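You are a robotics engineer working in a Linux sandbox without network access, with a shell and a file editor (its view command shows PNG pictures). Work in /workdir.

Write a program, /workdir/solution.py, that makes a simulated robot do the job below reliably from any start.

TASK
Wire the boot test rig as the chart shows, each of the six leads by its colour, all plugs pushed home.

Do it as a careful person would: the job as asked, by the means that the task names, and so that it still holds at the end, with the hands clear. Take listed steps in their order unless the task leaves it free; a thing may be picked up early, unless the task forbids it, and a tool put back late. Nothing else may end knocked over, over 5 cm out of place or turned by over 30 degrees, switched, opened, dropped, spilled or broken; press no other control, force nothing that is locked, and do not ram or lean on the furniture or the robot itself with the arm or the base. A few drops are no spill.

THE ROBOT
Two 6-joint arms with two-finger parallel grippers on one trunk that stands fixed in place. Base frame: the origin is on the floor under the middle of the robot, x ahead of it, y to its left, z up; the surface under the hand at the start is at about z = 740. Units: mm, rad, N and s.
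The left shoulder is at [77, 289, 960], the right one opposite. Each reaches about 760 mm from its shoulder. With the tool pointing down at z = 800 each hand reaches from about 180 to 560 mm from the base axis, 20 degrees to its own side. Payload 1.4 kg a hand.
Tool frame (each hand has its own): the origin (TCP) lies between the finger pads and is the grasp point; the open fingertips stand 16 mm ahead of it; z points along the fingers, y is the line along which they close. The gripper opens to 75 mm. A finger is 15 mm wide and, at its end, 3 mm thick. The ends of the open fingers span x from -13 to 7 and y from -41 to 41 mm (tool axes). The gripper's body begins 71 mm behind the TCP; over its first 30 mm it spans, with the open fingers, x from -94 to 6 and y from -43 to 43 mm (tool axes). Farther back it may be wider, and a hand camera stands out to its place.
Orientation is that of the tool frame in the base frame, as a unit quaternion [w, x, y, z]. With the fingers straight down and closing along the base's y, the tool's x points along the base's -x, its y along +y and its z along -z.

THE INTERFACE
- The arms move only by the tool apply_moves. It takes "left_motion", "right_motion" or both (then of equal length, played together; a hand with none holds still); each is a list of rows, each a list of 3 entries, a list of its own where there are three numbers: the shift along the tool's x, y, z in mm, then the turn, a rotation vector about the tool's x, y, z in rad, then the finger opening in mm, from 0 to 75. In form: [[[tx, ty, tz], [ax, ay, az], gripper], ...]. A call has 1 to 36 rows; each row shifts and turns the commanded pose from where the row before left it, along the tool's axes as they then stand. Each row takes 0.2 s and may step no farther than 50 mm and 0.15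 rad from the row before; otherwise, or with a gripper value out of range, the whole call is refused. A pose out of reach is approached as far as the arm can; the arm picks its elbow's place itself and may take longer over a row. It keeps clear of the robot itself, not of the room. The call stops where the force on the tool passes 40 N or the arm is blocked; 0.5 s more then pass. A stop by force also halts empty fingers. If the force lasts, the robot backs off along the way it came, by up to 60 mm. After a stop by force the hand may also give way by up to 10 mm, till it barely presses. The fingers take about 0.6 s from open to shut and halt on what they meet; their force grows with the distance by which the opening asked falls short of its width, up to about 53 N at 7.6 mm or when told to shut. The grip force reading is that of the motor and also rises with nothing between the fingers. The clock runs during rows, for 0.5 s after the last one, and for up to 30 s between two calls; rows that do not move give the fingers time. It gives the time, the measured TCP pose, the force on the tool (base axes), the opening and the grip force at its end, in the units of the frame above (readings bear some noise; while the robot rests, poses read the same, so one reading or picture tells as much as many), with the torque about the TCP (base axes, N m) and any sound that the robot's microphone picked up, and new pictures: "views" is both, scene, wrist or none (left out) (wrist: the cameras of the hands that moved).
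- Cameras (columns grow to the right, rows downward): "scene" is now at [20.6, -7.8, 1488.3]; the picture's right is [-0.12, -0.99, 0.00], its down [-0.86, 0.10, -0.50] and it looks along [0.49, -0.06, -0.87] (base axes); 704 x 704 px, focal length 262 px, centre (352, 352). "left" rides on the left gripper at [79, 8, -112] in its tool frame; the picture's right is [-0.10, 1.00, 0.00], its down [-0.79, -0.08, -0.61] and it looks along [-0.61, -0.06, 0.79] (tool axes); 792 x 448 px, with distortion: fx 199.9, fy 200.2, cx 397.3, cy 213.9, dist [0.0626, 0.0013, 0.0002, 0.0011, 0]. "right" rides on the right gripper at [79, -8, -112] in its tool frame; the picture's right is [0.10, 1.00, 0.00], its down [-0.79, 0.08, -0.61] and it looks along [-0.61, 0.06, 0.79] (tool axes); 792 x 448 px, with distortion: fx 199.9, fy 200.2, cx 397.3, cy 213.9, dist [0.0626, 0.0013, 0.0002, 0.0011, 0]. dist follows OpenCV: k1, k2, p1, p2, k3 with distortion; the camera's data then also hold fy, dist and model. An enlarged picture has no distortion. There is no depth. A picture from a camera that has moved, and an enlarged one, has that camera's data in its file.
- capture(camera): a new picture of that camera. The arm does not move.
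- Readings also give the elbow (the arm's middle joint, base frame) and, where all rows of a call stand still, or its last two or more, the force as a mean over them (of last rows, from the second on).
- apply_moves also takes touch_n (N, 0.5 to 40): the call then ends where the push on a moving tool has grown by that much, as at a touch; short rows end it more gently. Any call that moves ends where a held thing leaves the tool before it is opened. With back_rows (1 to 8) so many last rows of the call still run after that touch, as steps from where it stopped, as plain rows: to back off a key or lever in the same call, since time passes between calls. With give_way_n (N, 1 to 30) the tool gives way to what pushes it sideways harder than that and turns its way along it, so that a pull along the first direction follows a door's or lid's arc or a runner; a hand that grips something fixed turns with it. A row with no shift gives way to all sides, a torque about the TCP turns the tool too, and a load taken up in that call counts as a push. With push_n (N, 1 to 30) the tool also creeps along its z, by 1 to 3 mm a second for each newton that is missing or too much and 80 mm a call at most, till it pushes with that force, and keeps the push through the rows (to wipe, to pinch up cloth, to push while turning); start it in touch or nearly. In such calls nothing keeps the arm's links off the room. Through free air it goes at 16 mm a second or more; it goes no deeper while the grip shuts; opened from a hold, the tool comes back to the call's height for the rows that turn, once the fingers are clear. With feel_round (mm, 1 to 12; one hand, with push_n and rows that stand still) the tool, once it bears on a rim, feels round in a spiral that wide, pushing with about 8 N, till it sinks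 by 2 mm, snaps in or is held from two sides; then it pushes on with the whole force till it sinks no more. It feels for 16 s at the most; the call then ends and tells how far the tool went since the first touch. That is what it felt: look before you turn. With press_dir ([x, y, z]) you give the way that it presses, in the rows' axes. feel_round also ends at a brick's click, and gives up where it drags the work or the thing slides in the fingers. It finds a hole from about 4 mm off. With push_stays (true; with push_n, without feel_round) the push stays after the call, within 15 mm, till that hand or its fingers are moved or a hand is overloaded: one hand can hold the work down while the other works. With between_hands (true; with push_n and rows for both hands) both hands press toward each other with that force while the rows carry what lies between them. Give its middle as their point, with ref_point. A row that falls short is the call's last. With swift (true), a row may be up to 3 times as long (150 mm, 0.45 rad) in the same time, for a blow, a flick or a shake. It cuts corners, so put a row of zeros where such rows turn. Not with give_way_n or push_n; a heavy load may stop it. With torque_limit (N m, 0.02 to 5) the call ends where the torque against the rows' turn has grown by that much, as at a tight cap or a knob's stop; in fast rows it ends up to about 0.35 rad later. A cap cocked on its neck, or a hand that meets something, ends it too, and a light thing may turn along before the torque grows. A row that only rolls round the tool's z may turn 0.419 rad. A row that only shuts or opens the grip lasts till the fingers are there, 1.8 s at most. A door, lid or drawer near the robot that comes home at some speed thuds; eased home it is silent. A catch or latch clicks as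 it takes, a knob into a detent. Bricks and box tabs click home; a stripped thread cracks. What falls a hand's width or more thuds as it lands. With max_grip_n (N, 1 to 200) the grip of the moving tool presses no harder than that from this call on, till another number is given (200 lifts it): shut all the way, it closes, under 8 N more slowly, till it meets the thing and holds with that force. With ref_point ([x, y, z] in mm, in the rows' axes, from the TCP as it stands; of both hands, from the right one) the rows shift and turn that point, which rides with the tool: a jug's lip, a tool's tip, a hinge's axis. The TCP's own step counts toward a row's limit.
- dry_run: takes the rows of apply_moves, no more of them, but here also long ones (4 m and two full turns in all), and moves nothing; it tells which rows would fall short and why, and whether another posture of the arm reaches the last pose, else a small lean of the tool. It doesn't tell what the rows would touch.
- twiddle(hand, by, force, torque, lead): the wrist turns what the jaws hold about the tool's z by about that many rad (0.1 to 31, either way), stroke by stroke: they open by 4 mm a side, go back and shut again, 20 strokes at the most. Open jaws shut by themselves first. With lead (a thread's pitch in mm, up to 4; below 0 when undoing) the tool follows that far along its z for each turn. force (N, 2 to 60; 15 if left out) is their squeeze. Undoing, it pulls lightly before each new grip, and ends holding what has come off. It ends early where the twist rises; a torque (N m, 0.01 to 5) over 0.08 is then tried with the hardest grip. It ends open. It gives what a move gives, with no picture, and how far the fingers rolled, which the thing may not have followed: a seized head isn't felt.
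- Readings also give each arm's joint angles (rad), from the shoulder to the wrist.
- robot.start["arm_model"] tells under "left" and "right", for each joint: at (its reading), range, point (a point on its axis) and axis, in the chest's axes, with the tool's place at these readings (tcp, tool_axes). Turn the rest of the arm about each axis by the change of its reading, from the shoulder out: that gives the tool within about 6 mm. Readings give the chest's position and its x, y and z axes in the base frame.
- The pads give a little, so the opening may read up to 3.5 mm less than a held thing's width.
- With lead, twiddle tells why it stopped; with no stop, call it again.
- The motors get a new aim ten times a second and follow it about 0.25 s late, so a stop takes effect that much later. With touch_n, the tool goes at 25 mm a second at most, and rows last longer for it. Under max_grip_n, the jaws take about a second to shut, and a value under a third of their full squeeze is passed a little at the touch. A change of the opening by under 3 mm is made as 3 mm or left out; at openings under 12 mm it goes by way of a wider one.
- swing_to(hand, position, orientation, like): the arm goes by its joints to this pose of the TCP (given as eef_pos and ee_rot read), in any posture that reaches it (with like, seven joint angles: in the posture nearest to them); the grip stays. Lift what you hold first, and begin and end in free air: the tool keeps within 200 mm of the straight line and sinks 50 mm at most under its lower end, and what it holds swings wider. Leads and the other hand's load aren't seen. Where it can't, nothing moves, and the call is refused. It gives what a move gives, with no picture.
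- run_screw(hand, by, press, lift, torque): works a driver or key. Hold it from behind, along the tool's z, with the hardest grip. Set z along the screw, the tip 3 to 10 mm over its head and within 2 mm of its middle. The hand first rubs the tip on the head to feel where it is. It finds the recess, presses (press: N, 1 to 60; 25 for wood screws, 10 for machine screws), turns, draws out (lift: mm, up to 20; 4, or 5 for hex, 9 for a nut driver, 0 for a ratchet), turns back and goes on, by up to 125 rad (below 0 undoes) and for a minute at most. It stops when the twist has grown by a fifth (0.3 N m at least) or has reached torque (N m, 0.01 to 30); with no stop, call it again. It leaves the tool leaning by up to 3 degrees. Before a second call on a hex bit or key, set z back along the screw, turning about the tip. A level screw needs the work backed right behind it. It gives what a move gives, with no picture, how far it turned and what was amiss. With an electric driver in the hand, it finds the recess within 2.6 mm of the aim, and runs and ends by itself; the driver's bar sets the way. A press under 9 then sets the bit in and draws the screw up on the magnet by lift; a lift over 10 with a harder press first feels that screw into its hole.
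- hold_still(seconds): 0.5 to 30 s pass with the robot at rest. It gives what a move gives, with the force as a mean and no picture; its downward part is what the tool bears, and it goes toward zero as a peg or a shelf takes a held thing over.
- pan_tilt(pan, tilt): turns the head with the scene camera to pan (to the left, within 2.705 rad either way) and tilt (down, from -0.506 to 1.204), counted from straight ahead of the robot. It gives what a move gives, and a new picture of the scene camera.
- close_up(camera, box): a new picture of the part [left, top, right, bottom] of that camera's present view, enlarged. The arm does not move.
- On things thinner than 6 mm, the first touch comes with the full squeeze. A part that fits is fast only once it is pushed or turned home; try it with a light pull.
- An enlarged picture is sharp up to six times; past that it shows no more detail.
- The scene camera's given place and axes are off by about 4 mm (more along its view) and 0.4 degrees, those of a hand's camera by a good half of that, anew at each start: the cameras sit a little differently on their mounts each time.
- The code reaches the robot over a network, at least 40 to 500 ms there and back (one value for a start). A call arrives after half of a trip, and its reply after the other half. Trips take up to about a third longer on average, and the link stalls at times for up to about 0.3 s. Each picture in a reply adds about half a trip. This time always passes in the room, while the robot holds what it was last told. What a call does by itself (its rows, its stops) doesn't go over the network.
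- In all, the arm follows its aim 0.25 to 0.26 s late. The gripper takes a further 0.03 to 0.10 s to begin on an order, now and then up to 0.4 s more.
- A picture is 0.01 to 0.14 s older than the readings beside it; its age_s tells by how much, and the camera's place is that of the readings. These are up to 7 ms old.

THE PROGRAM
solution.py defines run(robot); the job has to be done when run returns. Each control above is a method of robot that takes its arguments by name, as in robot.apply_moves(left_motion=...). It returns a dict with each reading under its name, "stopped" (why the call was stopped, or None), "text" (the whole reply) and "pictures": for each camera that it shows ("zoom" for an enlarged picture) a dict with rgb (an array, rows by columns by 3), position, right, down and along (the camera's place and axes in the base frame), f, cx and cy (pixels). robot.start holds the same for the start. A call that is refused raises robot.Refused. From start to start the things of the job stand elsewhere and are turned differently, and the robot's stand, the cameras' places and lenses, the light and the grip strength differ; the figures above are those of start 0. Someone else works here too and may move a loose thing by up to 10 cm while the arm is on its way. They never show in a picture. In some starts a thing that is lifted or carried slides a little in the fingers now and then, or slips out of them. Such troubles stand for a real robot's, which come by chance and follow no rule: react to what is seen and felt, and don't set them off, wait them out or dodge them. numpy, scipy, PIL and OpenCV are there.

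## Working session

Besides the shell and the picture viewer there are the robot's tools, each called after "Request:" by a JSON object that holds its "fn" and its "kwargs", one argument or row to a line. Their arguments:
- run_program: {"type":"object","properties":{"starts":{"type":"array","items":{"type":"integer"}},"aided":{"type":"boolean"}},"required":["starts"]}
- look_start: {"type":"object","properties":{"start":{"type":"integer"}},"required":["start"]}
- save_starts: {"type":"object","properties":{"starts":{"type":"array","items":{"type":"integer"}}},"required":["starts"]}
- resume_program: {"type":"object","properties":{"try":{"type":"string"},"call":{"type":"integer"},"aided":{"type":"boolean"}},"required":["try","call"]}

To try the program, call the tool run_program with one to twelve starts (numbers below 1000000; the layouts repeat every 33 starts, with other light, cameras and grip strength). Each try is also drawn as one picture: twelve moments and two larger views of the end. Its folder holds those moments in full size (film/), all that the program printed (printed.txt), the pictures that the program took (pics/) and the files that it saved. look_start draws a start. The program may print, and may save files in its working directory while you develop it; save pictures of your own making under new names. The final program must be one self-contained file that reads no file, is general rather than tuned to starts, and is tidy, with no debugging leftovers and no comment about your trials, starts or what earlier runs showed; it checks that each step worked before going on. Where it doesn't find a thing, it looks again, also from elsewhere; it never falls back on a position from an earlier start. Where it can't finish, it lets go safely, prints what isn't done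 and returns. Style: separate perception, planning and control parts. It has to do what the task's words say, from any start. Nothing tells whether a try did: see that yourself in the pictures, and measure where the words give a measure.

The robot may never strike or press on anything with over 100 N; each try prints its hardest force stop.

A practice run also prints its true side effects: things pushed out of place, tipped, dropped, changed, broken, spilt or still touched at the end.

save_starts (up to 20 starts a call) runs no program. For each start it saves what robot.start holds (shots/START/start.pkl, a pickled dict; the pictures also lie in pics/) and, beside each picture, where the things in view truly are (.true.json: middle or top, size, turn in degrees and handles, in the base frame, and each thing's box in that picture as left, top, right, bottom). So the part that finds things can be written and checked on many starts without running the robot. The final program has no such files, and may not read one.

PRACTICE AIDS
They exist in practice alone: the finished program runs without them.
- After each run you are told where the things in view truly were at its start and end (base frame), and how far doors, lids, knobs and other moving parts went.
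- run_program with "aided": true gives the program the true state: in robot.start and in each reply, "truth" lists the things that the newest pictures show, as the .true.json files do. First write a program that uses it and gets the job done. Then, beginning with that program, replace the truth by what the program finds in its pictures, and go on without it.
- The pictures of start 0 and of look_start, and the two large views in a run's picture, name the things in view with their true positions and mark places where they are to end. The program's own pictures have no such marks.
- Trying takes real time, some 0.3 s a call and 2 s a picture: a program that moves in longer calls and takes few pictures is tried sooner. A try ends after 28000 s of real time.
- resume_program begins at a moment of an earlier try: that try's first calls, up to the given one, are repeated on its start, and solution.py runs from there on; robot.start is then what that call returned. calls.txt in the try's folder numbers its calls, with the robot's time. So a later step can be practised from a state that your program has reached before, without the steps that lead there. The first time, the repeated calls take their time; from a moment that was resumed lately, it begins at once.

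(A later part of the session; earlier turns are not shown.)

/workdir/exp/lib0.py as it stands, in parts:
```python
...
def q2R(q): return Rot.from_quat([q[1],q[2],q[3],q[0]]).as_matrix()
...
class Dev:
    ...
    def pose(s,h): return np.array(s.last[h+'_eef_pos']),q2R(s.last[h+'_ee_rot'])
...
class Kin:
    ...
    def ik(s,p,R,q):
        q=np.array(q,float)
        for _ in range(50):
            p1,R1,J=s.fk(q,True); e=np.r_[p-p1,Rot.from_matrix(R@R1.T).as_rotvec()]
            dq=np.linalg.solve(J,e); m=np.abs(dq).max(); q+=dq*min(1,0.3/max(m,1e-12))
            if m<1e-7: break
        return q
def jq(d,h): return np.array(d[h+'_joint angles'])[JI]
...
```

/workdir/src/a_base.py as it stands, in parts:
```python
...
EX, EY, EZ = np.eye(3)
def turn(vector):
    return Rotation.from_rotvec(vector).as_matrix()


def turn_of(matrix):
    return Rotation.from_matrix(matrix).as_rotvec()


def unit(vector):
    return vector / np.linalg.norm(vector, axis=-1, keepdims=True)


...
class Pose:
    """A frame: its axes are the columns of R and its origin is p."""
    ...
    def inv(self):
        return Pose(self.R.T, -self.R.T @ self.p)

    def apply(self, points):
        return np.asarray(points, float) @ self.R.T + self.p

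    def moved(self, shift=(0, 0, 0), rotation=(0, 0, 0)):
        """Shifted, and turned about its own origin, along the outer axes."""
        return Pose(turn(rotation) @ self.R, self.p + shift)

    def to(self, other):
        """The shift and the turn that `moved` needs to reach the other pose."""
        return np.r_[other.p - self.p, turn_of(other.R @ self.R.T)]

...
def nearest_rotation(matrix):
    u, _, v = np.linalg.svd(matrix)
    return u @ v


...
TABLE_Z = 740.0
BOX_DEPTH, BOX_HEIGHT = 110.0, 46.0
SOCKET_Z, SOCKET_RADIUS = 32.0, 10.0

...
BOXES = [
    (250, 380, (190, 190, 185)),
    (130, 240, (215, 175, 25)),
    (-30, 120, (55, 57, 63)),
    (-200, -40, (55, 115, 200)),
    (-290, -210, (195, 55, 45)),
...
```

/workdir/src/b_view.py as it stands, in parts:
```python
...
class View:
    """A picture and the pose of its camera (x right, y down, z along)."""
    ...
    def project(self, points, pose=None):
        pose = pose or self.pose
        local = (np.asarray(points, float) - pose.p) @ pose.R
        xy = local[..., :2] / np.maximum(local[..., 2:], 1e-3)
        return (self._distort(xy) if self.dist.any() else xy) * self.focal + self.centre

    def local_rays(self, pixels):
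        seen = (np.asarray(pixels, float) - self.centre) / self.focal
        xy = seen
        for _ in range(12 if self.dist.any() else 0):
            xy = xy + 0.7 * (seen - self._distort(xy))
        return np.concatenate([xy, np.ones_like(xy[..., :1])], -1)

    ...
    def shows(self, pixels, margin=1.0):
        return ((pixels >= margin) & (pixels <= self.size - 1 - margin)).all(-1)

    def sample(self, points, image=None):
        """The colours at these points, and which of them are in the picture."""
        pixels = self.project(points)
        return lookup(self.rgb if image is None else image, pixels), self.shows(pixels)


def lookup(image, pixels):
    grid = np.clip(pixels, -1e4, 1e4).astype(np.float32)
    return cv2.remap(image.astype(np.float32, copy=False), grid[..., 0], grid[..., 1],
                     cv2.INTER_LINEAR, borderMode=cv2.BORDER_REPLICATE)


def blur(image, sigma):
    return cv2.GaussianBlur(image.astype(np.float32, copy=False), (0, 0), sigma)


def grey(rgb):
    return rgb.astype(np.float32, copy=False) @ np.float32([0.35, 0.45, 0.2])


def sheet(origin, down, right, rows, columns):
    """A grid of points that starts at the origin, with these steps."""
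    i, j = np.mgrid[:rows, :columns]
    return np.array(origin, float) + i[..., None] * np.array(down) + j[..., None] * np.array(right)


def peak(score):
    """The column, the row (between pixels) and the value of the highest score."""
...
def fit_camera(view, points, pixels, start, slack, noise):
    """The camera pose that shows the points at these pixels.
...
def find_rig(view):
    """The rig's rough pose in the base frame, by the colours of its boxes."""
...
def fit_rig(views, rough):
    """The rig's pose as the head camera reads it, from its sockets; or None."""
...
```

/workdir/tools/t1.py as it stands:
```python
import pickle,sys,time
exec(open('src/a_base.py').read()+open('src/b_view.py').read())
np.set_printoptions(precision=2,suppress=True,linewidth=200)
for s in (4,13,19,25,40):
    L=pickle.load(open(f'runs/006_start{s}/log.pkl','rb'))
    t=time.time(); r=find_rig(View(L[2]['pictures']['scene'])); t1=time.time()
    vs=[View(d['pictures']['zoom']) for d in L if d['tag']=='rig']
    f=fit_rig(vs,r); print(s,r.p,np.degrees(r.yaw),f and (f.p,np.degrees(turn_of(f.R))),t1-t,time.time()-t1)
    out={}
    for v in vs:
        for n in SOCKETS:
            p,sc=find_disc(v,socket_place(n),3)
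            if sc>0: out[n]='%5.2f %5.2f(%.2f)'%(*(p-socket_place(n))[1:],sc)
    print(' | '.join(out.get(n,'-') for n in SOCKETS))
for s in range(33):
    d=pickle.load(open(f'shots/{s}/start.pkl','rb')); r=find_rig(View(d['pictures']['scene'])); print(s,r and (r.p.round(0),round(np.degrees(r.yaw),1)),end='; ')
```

View /workdir/view/m.png

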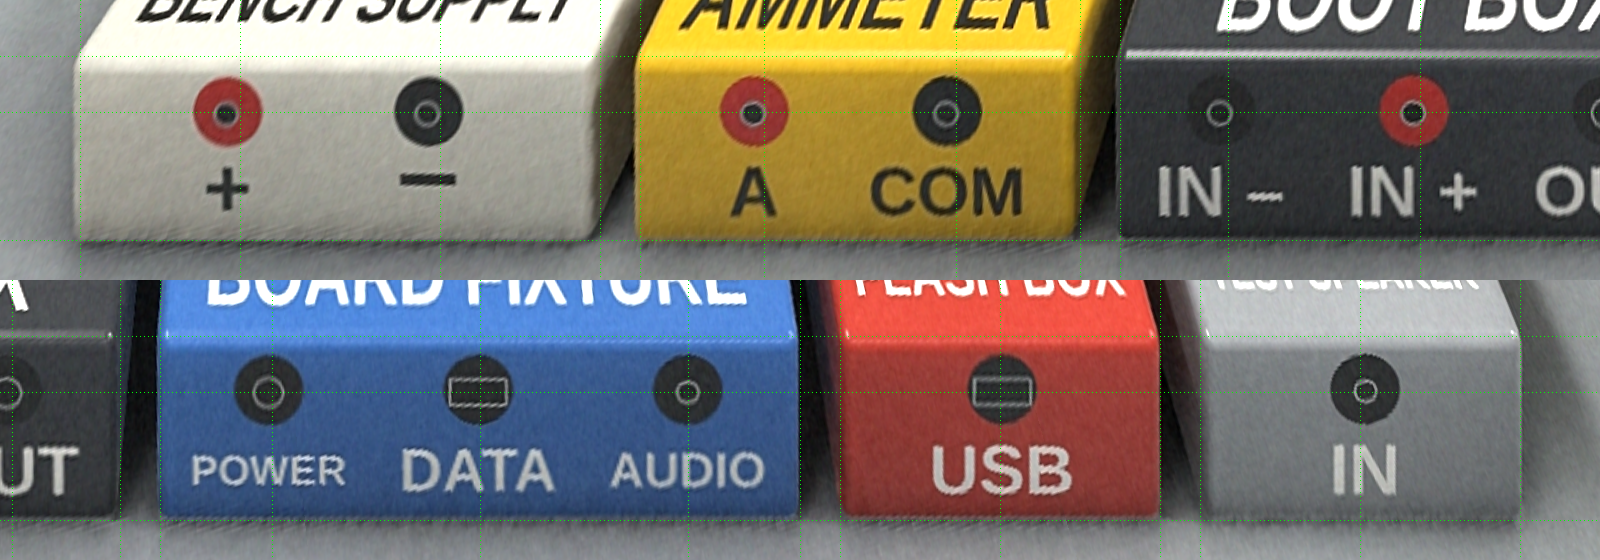

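```bash
cd /workdir; sed -i 's/SOCKET_Z, SOCKET_RADIUS = 32.0, 10.0/SOCKET_Z, SOCKET_RADIUS = 32.0, 8.6/' src/a_base.py; python3 tools/t1.py | head -10
cat > src/c_track.py <<'E'

class RigMap:
    """The rig's faces as the head camera sees them; a hand camera finds its own pose by them."""

    STEP = 0.5
    PATCH = 9

    def __init__(self, views):
        step = self.STEP
        front = sheet((0, 390, BOX_HEIGHT), -step * EZ, -step * EY, round(BOX_HEIGHT / step) + 1, round(780 / step))
        top = sheet((BOX_DEPTH, 390, BOX_HEIGHT), -step * EX, -step * EY, round(BOX_DEPTH / step) + 1, round(780 / step))
        self.faces = [self._paint(views, front), self._paint(views, top)]

    @staticmethod
    def _paint(views, grid):
        colours = np.zeros(grid.shape, np.float32)
        known = np.zeros(grid.shape[:2], bool)
        for view in views:
            seen, inside = view.sample(grid)
            colours[inside] = seen[inside]
            known |= inside
        x, y, z = np.moveaxis(grid, -1, 0)
        flat = np.zeros_like(known)
        for right, left, _ in BOXES:
            flat |= (y > right + 3) & (y < left - 3)
        flat &= np.where(x > 0, (x > 3) & (x < BOX_DEPTH - 3), (z > 2) & (z < BOX_HEIGHT - 2.5))
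        flat &= ~((x > 38) & (y > -200) & (y < -40))
        return np.dstack([grey(colours), flat & known])

    def _places(self, pose, rays):
        """Where the rays meet the rig's front or top."""
        rays = rays @ pose.R.T
        front = pose.p - rays * pose.p[0] / np.maximum(rays[..., :1], 1e-6)
        top = pose.p + rays * (BOX_HEIGHT - pose.p[2]) / np.minimum(rays[..., 2:], -1e-6)
        on_front = front[..., 2] < BOX_HEIGHT
        return np.where(on_front[..., None], front, top), on_front

    def _render(self, view, rays):
        """What the camera should show of the faces, and where that holds."""
        places, on_front = self._places(view.pose, rays)
        column = (390 - places[..., 1]) / self.STEP
        rows = ((BOX_HEIGHT - places[..., 2]) / self.STEP, (BOX_DEPTH - places[..., 0]) / self.STEP)
        front, top = (lookup(face, np.dstack([column, row])) for face, row in zip(self.faces, rows))
        fine = np.where(on_front[..., None], front, top)
        image = cv2.resize(fine, tuple(int(n) for n in view.size), interpolation=cv2.INTER_AREA)
        return image[..., 0], image[..., 1] > 0.99

    def _matches(self, view, rays, hidden, reach):
        """Points of the rig and the pixels at which the picture shows them."""
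        half = self.PATCH
        drawn, valid = self._render(view, rays)
        valid &= ~hidden
        drawn, seen = blur(drawn, 0.8), blur(grey(view.rgb), 0.6)
        inner = cv2.erode(valid.astype(np.uint8), np.ones((3, 3), np.uint8)).astype(np.float32)
        gx, gy = (cv2.Sobel(np.log(drawn + 15), cv2.CV_32F, *order) * inner for order in ((1, 0), (0, 1)))
        xx, yy, xy, cover = (cv2.blur(a, (2 * half + 1,) * 2) for a in (gx * gx, gy * gy, gx * gy, inner))
        texture = ((xx + yy) / 2 - np.hypot((xx - yy) / 2, xy)) * (cover > 0.35) * inner
        points, pixels = [], []
        while len(points) < 150 and texture.max() > 0.01:
            row, column = np.unravel_index(np.argmax(texture), texture.shape)
            cv2.circle(texture, (int(column), int(row)), half + 1, 0, -1)
            if not view.shows(np.array([column, row]), half + 1):
                continue
            top, left = max(row - half - reach, 0), max(column - half - reach, 0)
            window = seen[top:row + half + reach + 1, left:column + half + reach + 1]
            box = np.s_[row - half:row + half + 1, column - half:column + half + 1]
            score = cv2.matchTemplate(window, drawn[box], cv2.TM_CCOEFF_NORMED, mask=inner[box])
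            place, best = peak(np.nan_to_num(score, posinf=0, neginf=0))
            if best > (0.7 if reach > 6 else 0.8):
                points.append((column, row))
                pixels.append(place + (left + half, top + half))
        if not points:
            return np.zeros((0, 3)), np.zeros((0, 2))
        return self._places(view.pose, view.local_rays(points))[0], np.array(pixels)

    @staticmethod
    def _consensus(view, points, pixels):
        """The matches that agree on one small move of the camera."""
        here = view.project(points)
        scale = np.repeat([10.0, 0.06], 3)
        slopes = np.stack([view.project(points, view.pose.moved(*np.split(0.01 * step, 2))) - here
                           for step in np.diag(scale)], -1) / 0.01
        chance = np.random.default_rng(0)
        best = np.zeros(len(points), bool)
        for _ in range(300):
            agree = chance.choice(len(points), 3, replace=False)
            for _ in range(3):
                a, b = slopes[agree].reshape(-1, 6), (pixels - here)[agree].ravel()
                move = np.linalg.solve(a.T @ a + 0.5 * np.eye(6), a.T @ b)
                agree = np.linalg.norm(slopes @ move - (pixels - here), axis=1) < 2.0
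            if agree.sum() > best.sum():
                best = agree
        return best

    def locate(self, view, hidden, sure=False):
        """Corrects the view's pose; False, with the pose unchanged, if the rig doesn't show."""
        start = view.pose
        fine = np.stack(np.meshgrid(*[(np.arange(2 * n) - 0.5) / 2 for n in view.size]), -1)
        rays = view.local_rays(fine.astype(np.float32))
        for reach in (10, 3) if sure else (32, 6, 3):
            points, pixels = self._matches(view, rays, hidden, reach)
            agree = self._consensus(view, points, pixels) if len(points) >= 8 else []
            if np.sum(agree) < 8:
                view.pose = start
                return False
            view.pose = fit_camera(view, points[agree], pixels[agree], start, (8.0, 0.05), 0.3)
        self.debug = points, pixels, agree
        return True

E
cat > tools/t3.py <<'E'
import pickle,sys,time,json
exec(open('src/a_base.py').read()+open('src/b_view.py').read()+open('src/c_track.py').read())
np.set_printoptions(precision=2,suppress=True,linewidth=200)
def load(p):
    c=json.load(open(p+'.json')); c['rgb']=cv2.imread(p+'.png')[...,::-1].copy(); return c
P='runs/004_start0/pics/'
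r=find_rig(View(load(P+'001_scene'))); vs=[View(load(P+n)) for n in('003_zoom','004_zoom')]
F=fit_rig(vs,r); print(r.p,F.p,np.degrees(turn_of(F.R)))
M=RigMap(vs)
F0=Pose(turn(EZ*F.yaw),[*F.p[:2],740])
L=pickle.load(open('runs/007_start0/log.pkl','rb'))
ims=[]
for d in L:
    if d['tag'] not in('rig',): continue
    for k,p in d['pictures'].items():
        v=View(p,F0.inv()); s=v.pose; t=time.time(); ok=M.locate(v,np.zeros(v.rgb.shape[:2],bool)); 
        pts,px,ag=M.debug; e=v.project(pts)-px
        top=pts[:,0]>0.1
        print(k,ok,len(ag),ag.sum(),(top&ag).sum(),'rms',np.sqrt((e[ag]**2).mean(0)),'top',e[ag&top].mean(0),s.to(v.pose)[:3],np.degrees(s.to(v.pose)[3:]),'%.1fs'%(time.time()-t))
        im=v.rgb.copy()
        for q,a,ee in zip(px,ag,e): cv2.circle(im,tuple(int(x) for x in q.round()),2,(0,255,0) if a else (255,0,0),-1); cv2.line(im,tuple(int(x) for x in q.round()),tuple(int(x) for x in (q+10*ee).round()),(255,0,255))
        ims.append(im)
cv2.imwrite('view/m.png',np.vstack([np.hstack(ims[i:i+2]) for i in (0,4,8)])[...,::-1])
E
python3 tools/t3.py
```

```text
4 [543.64 111.26 740.  ] 0.0 (array([539.89, 111.43, 745.21]), array([-0.18,  0.  , -0.09])) 0.7597155570983887 0.20456385612487793
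-0.01 -0.00(0.85) | -0.02  0.00(1.02) | -0.01  0.01(0.69) |  0.01 -0.00(1.00) | -0.04  0.11(0.16) |  0.02  1.72(0.11) |  0.04 -0.04(0.17) |  0.00  0.03(0.72) | -0.01  0.02(0.61) | -0.00  0.00(0.72) |  0.02 -0.01(0.67) | -0.02 -0.02(0.73)
13 [554.21  60.69 740.  ] -0.7500000000000001 (array([552.04,  60.59, 743.45]), array([ 0.09, -0.01, -0.32])) 0.7704553604125977 0.20069098472595215
-0.00  0.00(0.86) | -0.01  0.03(1.02) |  0.01  0.05(0.70) | -0.01 -0.03(1.01) |  0.04  0.04(0.20) | -0.24  2.02(0.11) | -0.10  0.11(0.20) | -0.02  0.02(0.75) | -0.02 -0.04(0.60) | -0.00 -0.00(0.76) |  0.08  0.01(0.66) | -0.01  0.04(0.78)
19 [489.89 -37.62 740.  ] 0.0 (array([487.31, -38.14, 743.4 ]), array([-0.48,  0.01,  0.1 ])) 0.7223837375640869 0.19346046447753906
-0.01 -0.00(0.91) | -0.01 -0.01(1.10) |  0.02 -0.00(0.75) |  0.01  0.03(1.07) | -0.00 -0.02(0.21) | -0.00  2.42(0.12) | -0.05  0.06(0.21) | -0.03 -0.00(0.77) |  0.06 -0.01(0.63) | -0.06 -0.00(0.76) |  0.01 -0.00(0.65) | -
25 [496.09 113.03 740.  ] 0.0 (array([490.45, 112.63, 746.73]), array([-0.07,  0.02,  0.04])) 0.8026218414306641 0.2057201862335205
 3.20 -0.40(0.08) |  0.01 -0.03(0.96) |  0.01  0.00(0.67) |  0.02 -0.04(0.95) | -0.01  0.02(0.17) | -0.30  2.08(0.09) | -0.12 -0.03(0.17) | -0.04  0.07(0.71) |  0.00  0.05(0.59) | -0.00  0.00(0.71) |  0.05  0.04(0.64) | -0.07 -0.06(0.70)
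40 [492.    17.59 740.  ] 0.0 (array([489.23,  16.74, 742.55]), array([-0.06,  0.02,  0.24])) 0.6742961406707764 0.19828009605407715
 0.02 -0.01(0.74) |  0.03 -0.03(0.91) | -0.03  0.03(0.65) | -0.01  0.02(0.91) |  0.02  0.20(0.17) | -0.34  2.32(0.10) |  0.03  0.08(0.16) | -0.05  0.03(0.65) |  0.01 -0.02(0.52) | -0.02  0.05(0.65) |  0.08 -0.02(0.54) | -0.06 -0.03(0.62)
[496.66 -34.53 740.  ] [490.44 -34.78 745.84] [ 0.2   0.04 -0.03]
right True 115 109 13 rms [0.55 0.54] top [0.27 1.26] [-0.78  0.93 -7.39] [1.71 2.06 1.72] 2.0s
right True 150 147 61 rms [0.47 0.64] top [0.3  0.55] [-3.58 -3.21 -8.77] [ 0.78 -0.02  1.62] 1.7s
right True 150 148 12 rms [0.46 0.5 ] top [0.83 1.23] [-2.77 -7.38 -6.68] [-0.54  3.22  1.69] 1.6s
right True 150 150 52 rms [0.39 0.51] top [0.21 0.7 ] [-1.51 -6.79 -5.11] [-0.88  1.64  1.66] 1.6s
right True 150 150 4 rms [0.27 0.42] top [-0.02  1.49] [ 0.85 -9.93 -2.44] [-1.85  3.6   1.72] 1.7s
right True 150 150 50 rms [0.39 0.45] top [-0.14  0.62] [ -0.24 -10.4   -5.88] [-2.12  1.97  1.45] 2.2s
right True 150 150 17 rms [0.56 0.53] top [-0.59  1.27] [  0.74 -13.77  -8.71] [-3.2   2.59  1.59] 2.2s
left True 113 106 15 rms [0.58 0.49] top [-0.7   0.29] [ 2.63 -1.24 -8.13] [ 2.68  2.22 -0.98] 2.1s
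left True 150 150 67 rms [0.59 0.56] top [-0.45  0.39] [ 2.48 -0.5  -5.41] [ 3.79  1.42 -1.56] 2.2s
left True 150 149 23 rms [0.44 0.56] top [-0.24  0.92] [ 3.42  3.46 -5.57] [ 4.44  1.3  -1.14] 2.2s
left True 150 150 58 rms [0.47 0.43] top [0.09 0.55] [ 5.12  4.66 -4.8 ] [ 4.94  0.58 -1.71] 2.2s
left True 150 150 10 rms [0.23 0.44] top [0.18 1.09] [ 6.7   7.84 -3.54] [ 5.45  0.81 -1.45] 2.2s
```

View /workdir/view/m.png

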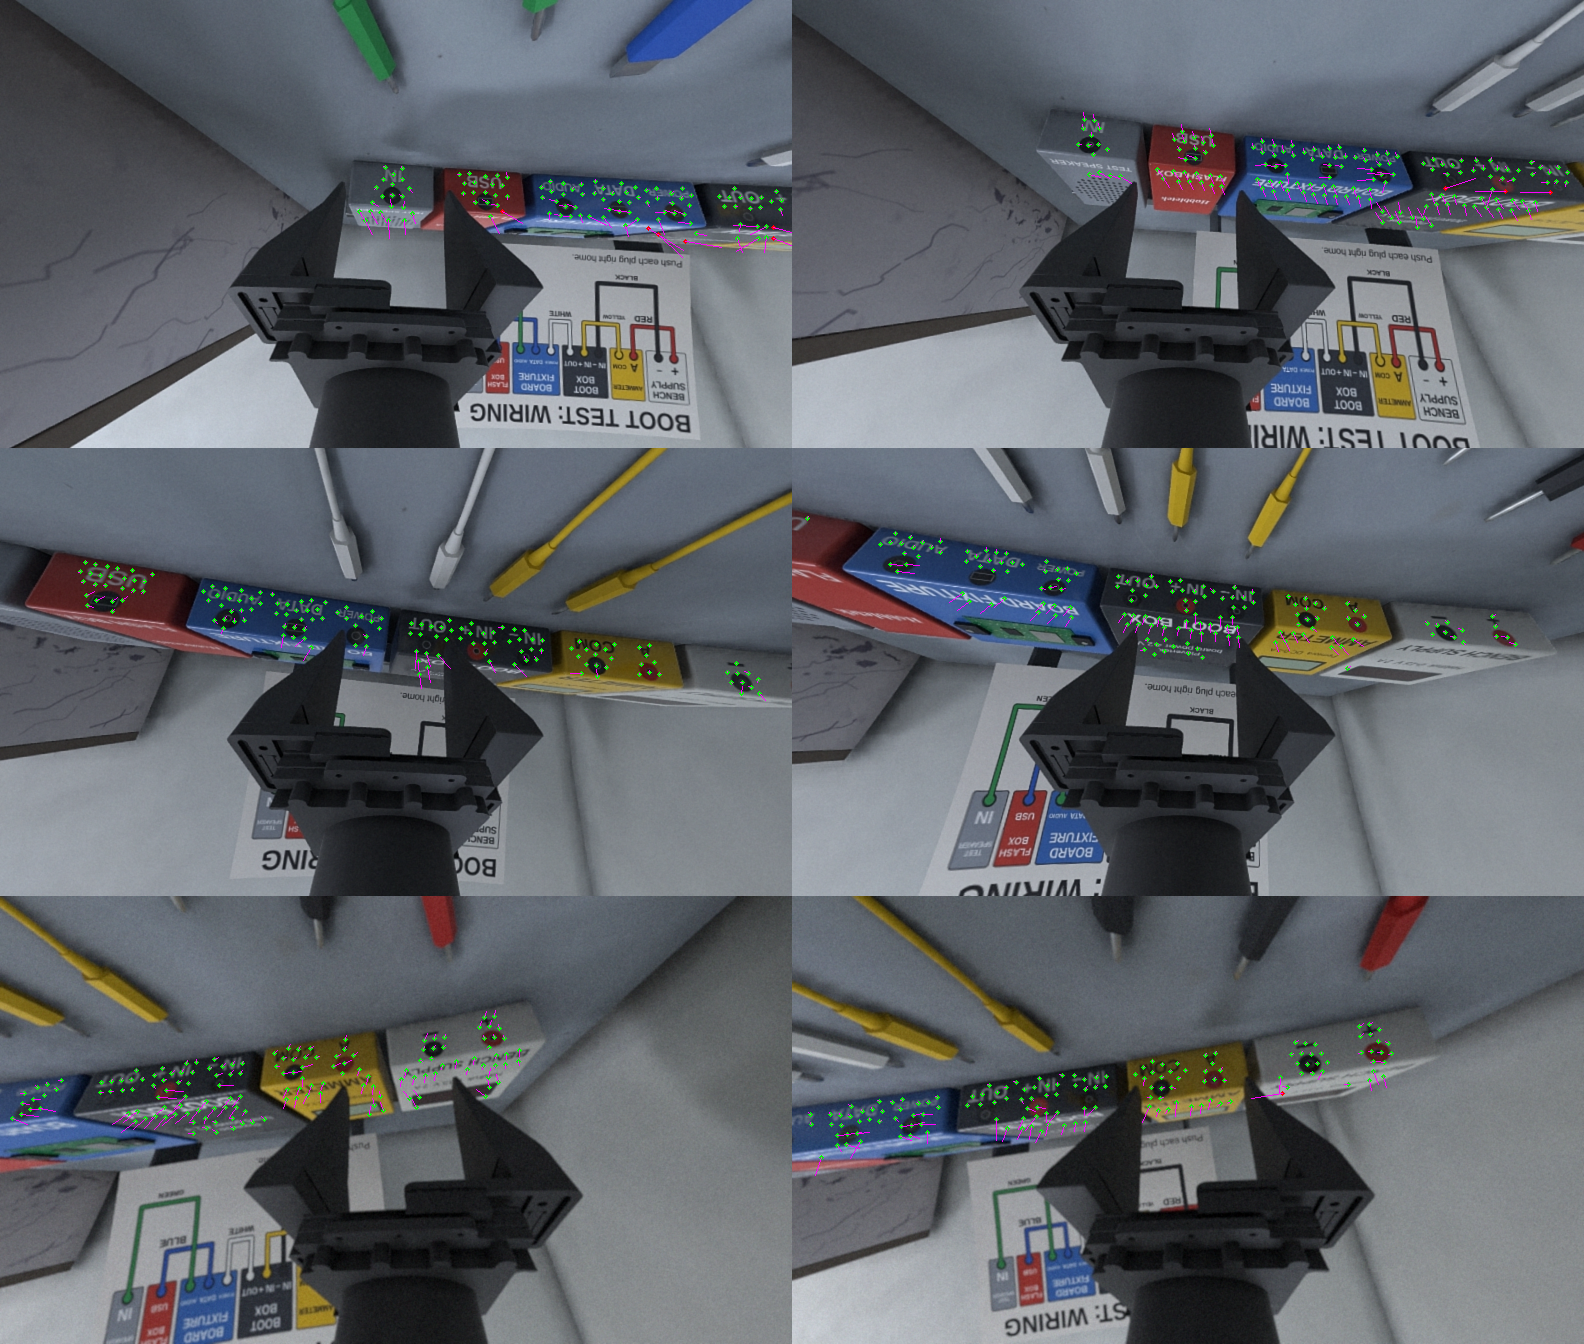

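```bash
cd /workdir; cat > tools/t4.py <<'E'
import pickle,sys,time,json
exec(open('src/a_base.py').read()+open('src/b_view.py').read()+open('src/c_track.py').read())
np.set_printoptions(precision=2,suppress=True,linewidth=200)
def load(p):
    c=json.load(open(p+'.json')); c['rgb']=cv2.imread(p+'.png')[...,::-1].copy(); return c
P='runs/004_start0/pics/'
L=pickle.load(open('runs/007_start0/log.pkl','rb'))
r=find_rig(View(load(P+'001_scene')))
for BOX_HEIGHT in (43,44,44.5,45):
  vs=[View(load(P+n)) for n in('003_zoom','004_zoom')]
  F=fit_rig(vs,r)
  M=RigMap(vs)
  F0=Pose(turn(EZ*F.yaw),[*F.p[:2],740]); out=[]
  for d in L:
    if d['tag'] not in('rig',): continue
    for k,p in d['pictures'].items():
        v=View(p,F0.inv()); s=v.pose; t=time.time(); ok=M.locate(v,np.zeros(v.rgb.shape[:2],bool)); 
        pts,px,ag=M.debug; e=v.project(pts)-px
        top=pts[:,0]>0.1
        out.append(np.r_[np.sqrt((e[ag]**2).mean(0)),e[ag&top].mean(0),s.to(v.pose)[:3],np.degrees(s.to(v.pose)[3:])])
  print(BOX_HEIGHT,np.mean(out,0))
  if BOX_HEIGHT==44: print(np.array(out))
E
python3 tools/t4.py
```

```text
43 [ 0.26  0.39 -0.04 -0.4   4.73 -3.01 -0.23  1.26  3.93  0.37]
44 [ 0.19  0.16 -0.02 -0.04  3.35 -3.03 -2.38  1.27  3.12  0.38]
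[[  0.31   0.25  -0.     0.01   0.8    0.95  -2.73   1.72   3.56   1.64]
 [  0.13   0.11  -0.01  -0.04   2.48  -3.69  -2.28   0.9    2.62   1.62]
 [  0.22   0.19  -0.04  -0.07  -1.06  -7.49  -2.68  -0.52   4.55   1.7 ]
 [  0.1    0.1   -0.02  -0.05   1.48  -7.01  -1.9   -0.84   2.94   1.68]
 [  0.19   0.18  -0.15  -0.12   1.08  -9.97  -1.98  -1.85   3.77   1.73]
 [  0.12   0.1   -0.01  -0.05   2.06 -10.5   -3.4   -2.11   2.98   1.5 ]
 [  0.26   0.18  -0.03   0.02   1.96 -13.76  -5.94  -3.19   3.53   1.63]
 [  0.31   0.23   0.01   0.04   4.74  -1.38  -1.4    2.69   4.4   -0.93]
 [  0.19   0.13   0.01  -0.04   6.04   0.19  -1.82   3.66   3.    -1.65]
 [  0.2    0.2    0.05  -0.02   5.74   3.64  -0.25   4.41   3.11  -1.2 ]
 [  0.12   0.11  -0.03  -0.05   7.38   4.85  -2.49   4.88   1.58  -1.75]
 [  0.15   0.18   0.    -0.14   7.56   7.78  -1.74   5.44   1.45  -1.47]]
44.5 [ 0.24  0.17 -0.01  0.11  2.58 -3.03 -3.66  1.27  2.66  0.38]
45 [ 0.33  0.27 -0.01  0.31  2.04 -3.02 -4.51  1.27  2.34  0.38]
```

```bash
cd /workdir; sed -i 's/BOX_DEPTH, BOX_HEIGHT = 110.0, 46.0/BOX_DEPTH, BOX_HEIGHT = 110.0, 44.0/' src/a_base.py; cat > tools/t5.py <<'E'
import pickle,sys,time,json
sys.path.insert(0,'exp')
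from lib0 import *
exec(open('src/a_base.py').read()+open('src/b_view.py').read()+open('src/c_track.py').read())
np.set_printoptions(precision=1,suppress=True,linewidth=200)
def load(p):
    c=json.load(open(p+'.json')); c['rgb']=cv2.imread(p+'.png')[...,::-1].copy(); return c
P='runs/004_start0/pics/'
r=find_rig(View(load(P+'001_scene')))
vs=[View(load(P+n)) for n in('003_zoom','004_zoom')]
F=fit_rig(vs,r); M=RigMap(vs)
F0=Pose(turn(EZ*F.yaw),[*F.p[:2],740])
for run in ('007_start0','005_start0'):
  L=pickle.load(open(f'runs/{run}/log.pkl','rb'))
  for d in L:
    if d['tag'] not in('rig','closed','sock','usb','finger'): continue
    for h,p in d['pictures'].items():
        if h=='zoom': continue
        K=Kin(L[0],h)
        v=View(p,F0.inv()); ok=M.locate(v,np.zeros(v.rgb.shape[:2],bool))
        if not ok: print('fail',d['tag']); continue
        T=Pose(q2R(d[h+'_ee_rot']),d[h+'_eef_pos']); mount=T.inv()@v.reading
        Tt=F0@v.pose@mount.inv()
        q=K.ik(T.p,T.R,jq(d,h)); qt=K.ik(Tt.p,Tt.R,q)
        print(h,T.p,'q',np.round(q,2).tolist(),'dq mrad',(qt-q)*1000,'tcp err',Tt.p-T.p,mount.p)
E
python3 tools/t5.py
```

```text
right [ 445.8 -379.1  803.5] q [-0.25, 0.35, 2.36, -0.28, 1.41, -0.19] dq mrad [  3.3  42.4 -50.5  77.9 -26.5 -10.9] tcp err [ -1.7   5.8 -10.6] [  77.8   -8.4 -112.8]
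right [ 463.6 -289.6  838.6] q [0.03, 0.32, 2.12, 0.12, 1.58, 0.01] dq mrad [-10.   40.6 -39.9  44.8 -34.7 -23.3] tcp err [-0.3  0.7 -7.9] [  77.9   -8.6 -113. ]
right [ 450.8 -200.3  806.2] q [0.31, 0.36, 2.33, -0.28, 1.78, 0.23] dq mrad [-21.2  41.6 -43.9  75.4 -44.1 -30. ] tcp err [ -4.1  -3.9 -13.3] [  77.8   -8.5 -112.6]
right [ 462.2 -128.7  839.6] q [0.46, 0.45, 1.92, 0.24, 1.81, 0.39] dq mrad [-15.   33.2 -31.5  43.  -29.7 -35. ] tcp err [-1.6 -4.1 -8.5] [  78.    -8.6 -112.5]
right [448.6 -60.  805.8] q [0.66, 0.55, 1.99, -0.03, 2.0, 0.52] dq mrad [-22.2  31.5 -35.3  60.4 -41.3 -38.2] tcp err [ -1.5  -7.1 -11. ] [  78.1   -8.5 -112.5]
right [463.3  24.6 841.6] q [0.74, 0.76, 1.37, 0.54, 1.94, 0.67] dq mrad [-17.6  31.7 -30.6  48.6 -25.3 -38.9] tcp err [ -1.1  -9.2 -10.3] [  78.    -8.6 -112.9]
right [451.1 123.2 813.6] q [0.94, 1.01, 1.1, 0.51, 2.16, 0.78] dq mrad [-20.1  35.4 -35.7  59.3 -37.  -41.8] tcp err [ -0.3 -11.7 -14.7] [  78.    -8.7 -112.8]
left [445.9 299.8 803.4] q [-0.0, 0.32, 2.4, -0.32, 1.56, -0.01] dq mrad [ 25.2  60.5 -78.1  95.4  41.4 -22.7] tcp err [  1.9  -1.9 -12. ] [  80.2    8.5 -111.4]
left [464.  219.  837.7] q [0.23, 0.35, 2.07, 0.14, 1.7, 0.19] dq mrad [ 17.   64.2 -74.1  70.5  36.4 -36.3] tcp err [ 3.1 -0.2 -9. ] [  80.2    8.2 -111.7]
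left [448.4 148.8 808.4] q [0.45, 0.4, 2.24, -0.2, 1.86, 0.34] dq mrad [  2.9  53.9 -81.8  97.2  24.3 -44.3] tcp err [ 3.9  3.1 -8.2] [  80.8    8.1 -111.2]
left [463.4  56.3 841.9] q [0.61, 0.57, 1.71, 0.36, 1.88, 0.53] dq mrad [  0.1  60.9 -84.1  76.7  34.3 -54.9] tcp err [ 5.7  5.2 -6.7] [  80.5    8.2 -111.4]
left [449.6 -22.  811. ] q [0.81, 0.71, 1.68, 0.17, 2.08, 0.65] dq mrad [ -8.1  51.9 -83.9  86.8  23.  -62.3] tcp err [ 6.6  7.  -6.1] [  80.6    8.2 -111.6]
left [422.  135.1 880.6] q [0.42, 0.33, 1.84, 0.55, 1.5, -0.16] dq mrad [ 11.2  62.1 -63.1  70.9  40.4 -35.1] tcp err [ 0.6  3.9 -8.9] [  80.1    8.2 -111.8]Traceback (most recent call last):
  File "/workdir/tools/t5.py", line 22, in <module>
    T=Pose(q2R(d[h+'_ee_rot']),d[h+'_eef_pos']); mount=T.inv()@v.reading
               ~^^^^^^^^^^^^^
KeyError: 'right_ee_rot'
```

```bash
cd /workdir; cat > src/e_arm.py <<'E'

# ----------------------------------------------------------------- control

JOINTS = [0, 1, 3, 4, 5, 6]


class Chain:
    """Forward and inverse kinematics of one arm, in the base frame."""

    def __init__(self, model, chest):
        self.zero = np.array(model["at"])[JOINTS]
        self.limits = np.array(model["range"])[JOINTS]
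        self.points = chest.apply(np.array(model["point"])[JOINTS])
        self.axes = unit(np.array(model["axis"])[JOINTS]) @ chest.R.T
        self.tool = chest @ Pose(nearest_rotation(np.array(model["tool_axes"]).T), model["tcp"])

    def frames(self, q):
        """The tool's pose, and a point on each joint's axis with that axis."""
        link, points, axes = Pose(), [], []
        for point, axis, rotation in zip(self.points, self.axes, turn(self.axes * (q - self.zero)[:, None])):
            points.append(link.apply(point))
            axes.append(link.R @ axis)
            link = link @ Pose(rotation, point - rotation @ point)
        return link @ self.tool, np.array(points), np.array(axes)

    def forward(self, q):
        return self.frames(q)[0]

    def jacobian(self, q):
        pose, points, axes = self.frames(q)
        return pose, np.vstack([np.cross(axes, pose.p - points).T, axes.T])

    def inverse(self, target, q):
        """The joint angles near q that give this pose, or None."""
        for _ in range(40):
            pose, jacobian = self.jacobian(q)
            step = np.linalg.lstsq(jacobian, pose.to(target), rcond=None)[0]
            size = np.abs(step).max()
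            q = q + step * min(1.0, 0.4 / max(size, 1e-9))
            if size < 1e-6:
                return q
        return None

    def margin(self, q):
        """How far the joints are from their limits and the elbow from being straight."""
        return min((q - self.limits[:, 0]).min(), (self.limits[:, 1] - q).min(), q[2] - 0.45)

E
cat > exp/e4.py <<'E'
import pickle
np.set_printoptions(precision=2,suppress=True,linewidth=200)
def q2R(q): return Rotation.from_quat([q[1],q[2],q[3],q[0]]).as_matrix()
DOWN=np.diag([-1.,1,-1])
def ori(yaw=0,tilt=0): return turn(EZ*math.radians(yaw))@turn(-EY*math.radians(tilt))@DOWN
LOG=[]
class A:
    def __init__(s,robot,side):
        s.robot=robot;s.side=side;st=robot.start
        s.chain=Chain(st['arm_model'][side],Pose(nearest_rotation(np.array(st['chest axes']).T),st['chest position']))
        s.read(st); s.aim=s.pose; s.aq=s.q; s.g=75.
        s.D=np.array([0.007,0.027,0.018,0.014,0.011,0.013]); s.lag=np.array([-s.D,s.D])
    def read(s,r):
        s.r=r; s.pose=Pose(q2R(r[s.side+'_ee_rot']),r[s.side+'_eef_pos']); s.q=s.chain.inverse(s.pose,np.array(r[s.side+'_joint angles'])[JOINTS])
    def send(s,poses,still=0,tag='',**kw):
        rows=[]
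        for P in poses:
            d=s.aim.inv()@P; rows.append([d.p.tolist(),turn_of(d.R).tolist(),s.g]); s.aim=P
        rows+=[[[0,0,0],[0,0,0],s.g]]*still
        s.aq=s.chain.inverse(s.aim,s.q); q0=s.q
        r=s.robot.apply_moves(**{s.side+'_motion':rows},**kw); s.read(r)
        LOG.append(dict(r,tag=tag,aq=s.aq,q=s.q,q0=q0,side=s.side,aim=(s.aim.p,s.aim.R))); return r
    def line(s,T,step=30,**kw):
        d=s.aim.to(T); n=max(1,math.ceil(max(np.linalg.norm(d[:3])/step,np.linalg.norm(d[3:])/0.12)))
        return s.send([s.aim.moved(d[:3]*k/n,d[3:]*k/n) for k in range(1,n+1)],**kw)
    def nudge(s,T,still=2,**kw):
        goal=s.chain.inverse(T,s.q); dq=goal-s.q; tol=np.array([4,4,4,6,6,20])*1e-4
        mv=np.abs(dq)>tol; up=(dq>0).astype(int); lag=s.lag[up,np.arange(6)]
        aq=np.where(mv,goal+lag,s.q+np.clip(s.aq-s.q,0.5*s.lag[0],0.5*s.lag[1])); q0=s.q
        r=s.line(s.chain.forward(aq),still=still,**kw)
        LOG[-1]['goal']=goal
        for j in range(6):
            if mv[j]:
                seen=aq[j]-s.q[j]
                if abs(s.q[j]-q0[j])>0.0008: s.lag[up[j],j]+=0.7*(seen-s.lag[up[j],j])
                else: s.lag[up[j],j]+=dq[j]
        return r
def run(robot):
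    a=A(robot,'right'); b=A(robot,'left')
    b.line(Pose(DOWN,[250,330,950]))
    T0=Pose(ori(0,30),[430,-100,800]); a.line(T0,still=5)
    print(robot.dry_run(right_motion=[[[0,0,0],[0,0,0],75]]))
    for st in (0,1,2,4):
        for sg in (1,-1):
            a.line(T0.moved([0,10*sg,10*sg]),still=st,tag='dyn'); p=a.pose.p; t=a.r['time_s']; out=[]
            for i in range(3):
                a.read(robot.hold_still(seconds=0.5)); out.append((round(a.r['time_s']-t,2),a.pose.p-p))
            print(st,sg,out)
    rng=np.random.default_rng(0)
    for k in range(14):
        T=T0.moved(rng.normal(0,8 if k%3==0 else 2,3)); out=[]
        for it in range(5):
            a.nudge(T,tag='nudge'); e=a.pose.to(T); out.append('%5.1f%5.1f%5.1f'%tuple(e[:3])+' (%.1f)'%np.degrees(np.linalg.norm(e[3:])))
            if np.linalg.norm(e[:3])<0.4: break
        print(k,' | '.join(out))
        r=robot.capture(camera='right'); LOG.append(dict(a.r,pictures=r['pictures'],tag='pic',q=a.q,aq=a.aq))
    print(a.lag*1000)
    pickle.dump(LOG,open('log.pkl','wb'))
E
cat src/a_base.py src/b_view.py src/c_track.py src/e_arm.py exp/e4.py > solution.py
```

```text
(no output)
```

Request:
{"fn": "run_program", "kwargs": {
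  "starts": [0]
}}

```text
start 0: the program ran to its end; ended at 171 s after 119 calls; force stops 0; side effects: none; picture: runs/008_start0/film.png
truly, at the start (base frame, mm): red lead middle [319.0, 253.0, 744.0]; red plug middle [395.0, 315.0, 746.0], turned -68.0 degrees; red plug middle [417.0, 259.0, 746.0], turned -70.0 degrees; black lead middle [295.0, 204.0, 743.0]; black plug middle [394.0, 197.0, 746.0], turned -110.0 degrees; black plug middle [372.0, 142.0, 746.0], turned -112.0 degrees; yellow lead middle [337.0, 38.0, 742.0]; yellow plug middle [433.0, 58.0, 746.0], turned -96.0 degrees; yellow plug middle [427.0, -2.0, 746.0], turned -96.0 degrees; white lead middle [336.0, -83.0, 742.0]; white plug middle [424.0, -46.0, 746.0], turned -86.0 degrees; white plug middle [428.0, -106.0, 746.0], turned -86.0 degrees; blue lead middle [270.0, -268.0, 742.0]; blue plug middle [354.0, -223.0, 744.0], turned -80.0 degrees; blue plug middle [365.0, -282.0, 744.0], turned -80.0 degrees; green lead middle [290.0, -416.0, 742.0]
truly, at the end (base frame, mm): red lead middle [319.0, 253.0, 744.0]; red plug middle [395.0, 315.0, 746.0], turned -68.0 degrees; red plug middle [417.0, 259.0, 746.0], turned -70.0 degrees; black lead middle [295.0, 204.0, 743.0]; black plug middle [394.0, 197.0, 746.0], turned -110.0 degrees; black plug middle [372.0, 142.0, 746.0], turned -112.0 degrees; yellow lead middle [337.0, 38.0, 742.0]; yellow plug middle [433.0, 58.0, 746.0], turned -96.0 degrees; yellow plug middle [427.0, -2.0, 746.0], turned -96.0 degrees; white lead middle [336.0, -83.0, 742.0]; white plug middle [424.0, -46.0, 746.0], turned -86.0 degrees; white plug middle [428.0, -106.0, 746.0], turned -86.0 degrees; blue lead middle [270.0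, -268.0, 742.0]; blue plug middle [354.0, -223.0, 744.0], turned -80.0 degrees; blue plug middle [365.0, -282.0, 744.0], turned -80.0 degrees; green lead middle [290.0, -416.0, 742.0]
ray([-0.7, -0.8,  0. ]))]
0 -1 [(1.4, array([3.9, 1.8, 1.4])), (2.9, array([3.9, 1.8, 1.4])), (4.3, array([3.9, 1.8, 1.4]))]
1 1 [(1.4, array([-1.5, -0.9, -0.5])), (2.8, array([-1.5, -0.9, -0.5])), (4.3, array([-1.5, -0.9, -0.5]))]
1 -1 [(1.5, array([0.9, 0.2, 0.4])), (2.9, array([0.9, 0.2, 0.4])), (4.4, array([0.9, 0.2, 0.4]))]
2 1 [(1.5, array([-0.1, -0.1, -0.1])), (2.9, array([-0.1, -0.1, -0.1])), (4.4, array([-0.1, -0.1, -0.1]))]
2 -1 [(1.5, array([0.2, 0.2, 0.1])), (2.9, array([0.2, 0.2, 0.1])), (4.3, array([0.2, 0.2, 0.1]))]
4 1 [(1.4, array([0., 0., 0.])), (2.9, array([0., 0., 0.])), (4.4, array([0., 0., 0.]))]
4 -1 [(1.5, array([0.1, 0. , 0. ])), (3.0, array([0.1, 0. , 0. ])), (4.4, array([0.1, 0. , 0. ]))]
0  -1.3 -1.8 -2.7 (0.3) |   3.1  2.1  5.2 (0.8) |   0.9 -0.6  0.5 (0.3) |   0.0  0.4 -0.6 (0.1) |  -0.1 -0.3  0.3 (0.0)
1   0.9 -0.2  0.6 (0.3) |  -2.8 -0.1 -1.8 (0.7) |  -0.6 -1.6  1.5 (0.4) |  -0.5  0.4  0.9 (0.3) |   0.9 -0.2  1.0 (0.2)
2   2.4  2.3  1.6 (0.5) |   0.0  0.6  0.8 (0.0) |   0.2  0.5 -0.6 (0.1) |   0.2  1.0  0.8 (0.3) |   0.0  0.3 -0.6 (0.1)
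3   1.2  0.3  0.0 (0.1) |  -2.5 -0.8 -1.5 (0.6) |   1.6  0.2  0.8 (0.2) |  -0.3 -0.1 -0.3 (0.2) |  -0.1 -0.6 -0.3 (0.1)
4   0.0  1.0  0.4 (0.1) |   0.0  0.2 -0.7 (0.3) |   0.0  0.3 -0.7 (0.3) |  -0.7 -0.4 -0.7 (0.1) |   0.5  0.1  0.4 (0.2)
5  -1.1 -1.8 -0.3 (0.3) |   1.1 -0.1  0.7 (0.2) |   0.4  0.7  0.4 (0.4) |  -0.3 -0.3 -0.1 (0.4) |   0.8 -0.5  1.2 (0.3)
6  -0.8 -1.6 -1.7 (0.5) |   1.2  0.6  0.4 (0.2) |   1.4  2.2  1.8 (0.5) |   0.7  0.2 -0.2 (0.2) |   0.3  0.9  1.7 (0.2)
7   0.2  0.2 -0.7 (0.2) |  -0.9 -0.1 -1.0 (0.1) |  -0.5 -1.4 -1.0 (0.1) |  -1.0 -0.3 -1.2 (0.2) |   0.6  0.2  0.9 (0.0)
8  -0.2 -0.4  0.0 (0.2) |  -0.4  0.7 -0.6 (0.4) |   3.3  0.8  2.7 (0.5) |  -0.5 -0.3 -0.9 (0.2) |  -0.4  0.4  0.3 (0.2)
9  -0.9  0.2 -2.0 (0.1) |  -0.1  1.1  0.1 (0.1) |   0.0  0.9  0.1 (0.1) |   0.0  0.8  0.1 (0.1) |   0.1 -0.6 -0.2 (0.2)
10  -0.4  1.2 -0.7 (0.2) |  -0.0 -0.7  0.3 (0.1) |  -0.7 -0.1 -1.2 (0.2) |   0.1 -0.6  0.2 (0.1) |  -0.5 -0.4 -0.7 (0.1)
11  -0.0 -0.5 -0.1 (0.0) |  -0.1 -0.9 -0.6 (0.2) |   0.8  0.1  1.1 (0.4) |  -3.6 -3.5 -3.7 (0.8) |   0.9  1.5  2.0 (0.4)
12   1.0  1.4  4.2 (0.7) |  -0.6  1.1  1.7 (0.2) |   1.0  0.3  1.6 (0.3) |  -0.6  0.9 -0.9 (0.2) |   0.1 -0.4  0.3 (0.1)
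13   0.4 -1.9 -1.2 (0.3) |   0.6 -0.9 -0.1 (0.2) |   1.7  0.3  0.5 (0.4) |   1.4  0.4  0.9 (0.4) |  -0.2  0.1 -0.8 (0.1)
[[ -4.96 -22.98 -11.64 -19.15  -6.25 -12.25]
 [  6.27  19.45  10.36   8.66   5.59  10.33]]
```

```bash
cd /workdir; head -c 2200 runs/008_start0/printed.txt
```

```text
{'stopped': None, 'text': 'every row is in reach', 'every row is in reach': '', 'pictures': {}}
0 1 [(1.4, array([-0.7, -0.8,  0. ])), (2.8, array([-0.7, -0.8,  0. ])), (4.3, array([-0.7, -0.8,  0. ]))]
0 -1 [(1.4, array([3.9, 1.8, 1.4])), (2.9, array([3.9, 1.8, 1.4])), (4.3, array([3.9, 1.8, 1.4]))]
1 1 [(1.4, array([-1.5, -0.9, -0.5])), (2.8, array([-1.5, -0.9, -0.5])), (4.3, array([-1.5, -0.9, -0.5]))]
1 -1 [(1.5, array([0.9, 0.2, 0.4])), (2.9, array([0.9, 0.2, 0.4])), (4.4, array([0.9, 0.2, 0.4]))]
2 1 [(1.5, array([-0.1, -0.1, -0.1])), (2.9, array([-0.1, -0.1, -0.1])), (4.4, array([-0.1, -0.1, -0.1]))]
2 -1 [(1.5, array([0.2, 0.2, 0.1])), (2.9, array([0.2, 0.2, 0.1])), (4.3, array([0.2, 0.2, 0.1]))]
4 1 [(1.4, array([0., 0., 0.])), (2.9, array([0., 0., 0.])), (4.4, array([0., 0., 0.]))]
4 -1 [(1.5, array([0.1, 0. , 0. ])), (3.0, array([0.1, 0. , 0. ])), (4.4, array([0.1, 0. , 0. ]))]
0  -1.3 -1.8 -2.7 (0.3) |   3.1  2.1  5.2 (0.8) |   0.9 -0.6  0.5 (0.3) |   0.0  0.4 -0.6 (0.1) |  -0.1 -0.3  0.3 (0.0)
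1   0.9 -0.2  0.6 (0.3) |  -2.8 -0.1 -1.8 (0.7) |  -0.6 -1.6  1.5 (0.4) |  -0.5  0.4  0.9 (0.3) |   0.9 -0.2  1.0 (0.2)
2   2.4  2.3  1.6 (0.5) |   0.0  0.6  0.8 (0.0) |   0.2  0.5 -0.6 (0.1) |   0.2  1.0  0.8 (0.3) |   0.0  0.3 -0.6 (0.1)
3   1.2  0.3  0.0 (0.1) |  -2.5 -0.8 -1.5 (0.6) |   1.6  0.2  0.8 (0.2) |  -0.3 -0.1 -0.3 (0.2) |  -0.1 -0.6 -0.3 (0.1)
4   0.0  1.0  0.4 (0.1) |   0.0  0.2 -0.7 (0.3) |   0.0  0.3 -0.7 (0.3) |  -0.7 -0.4 -0.7 (0.1) |   0.5  0.1  0.4 (0.2)
5  -1.1 -1.8 -0.3 (0.3) |   1.1 -0.1  0.7 (0.2) |   0.4  0.7  0.4 (0.4) |  -0.3 -0.3 -0.1 (0.4) |   0.8 -0.5  1.2 (0.3)
6  -0.8 -1.6 -1.7 (0.5) |   1.2  0.6  0.4 (0.2) |   1.4  2.2  1.8 (0.5) |   0.7  0.2 -0.2 (0.2) |   0.3  0.9  1.7 (0.2)
7   0.2  0.2 -0.7 (0.2) |  -0.9 -0.1 -1.0 (0.1) |  -0.5 -1.4 -1.0 (0.1) |  -1.0 -0.3 -1.2 (0.2) |   0.6  0.2  0.9 (0.0)
8  -0.2 -0.4  0.0 (0.2) |  -0.4  0.7 -0.6 (0.4) |   3.3  0.8  2.7 (0.5) |  -0.5 -0.3 -0.9 (0.2) |  -0.4  0.4  0.3 (0.2)
9  -0.9  0.2 -2.0 (0.1) |  -0.1  1.1  0.1 (0.1) |   0.0  0.9  0.1 (0.1) |   0.0  0.8  0.1 (0.1) |   0.1 -0.6 -0.2 (0.2)
10  -0.4  1.2 -0.7 (0.2) |  -0.0 -0.7  0.3 (0.1) |  -0.7 -0.1 -1.2 (0.2) |   0.1 -0.6  0.2 (0.1) |
```

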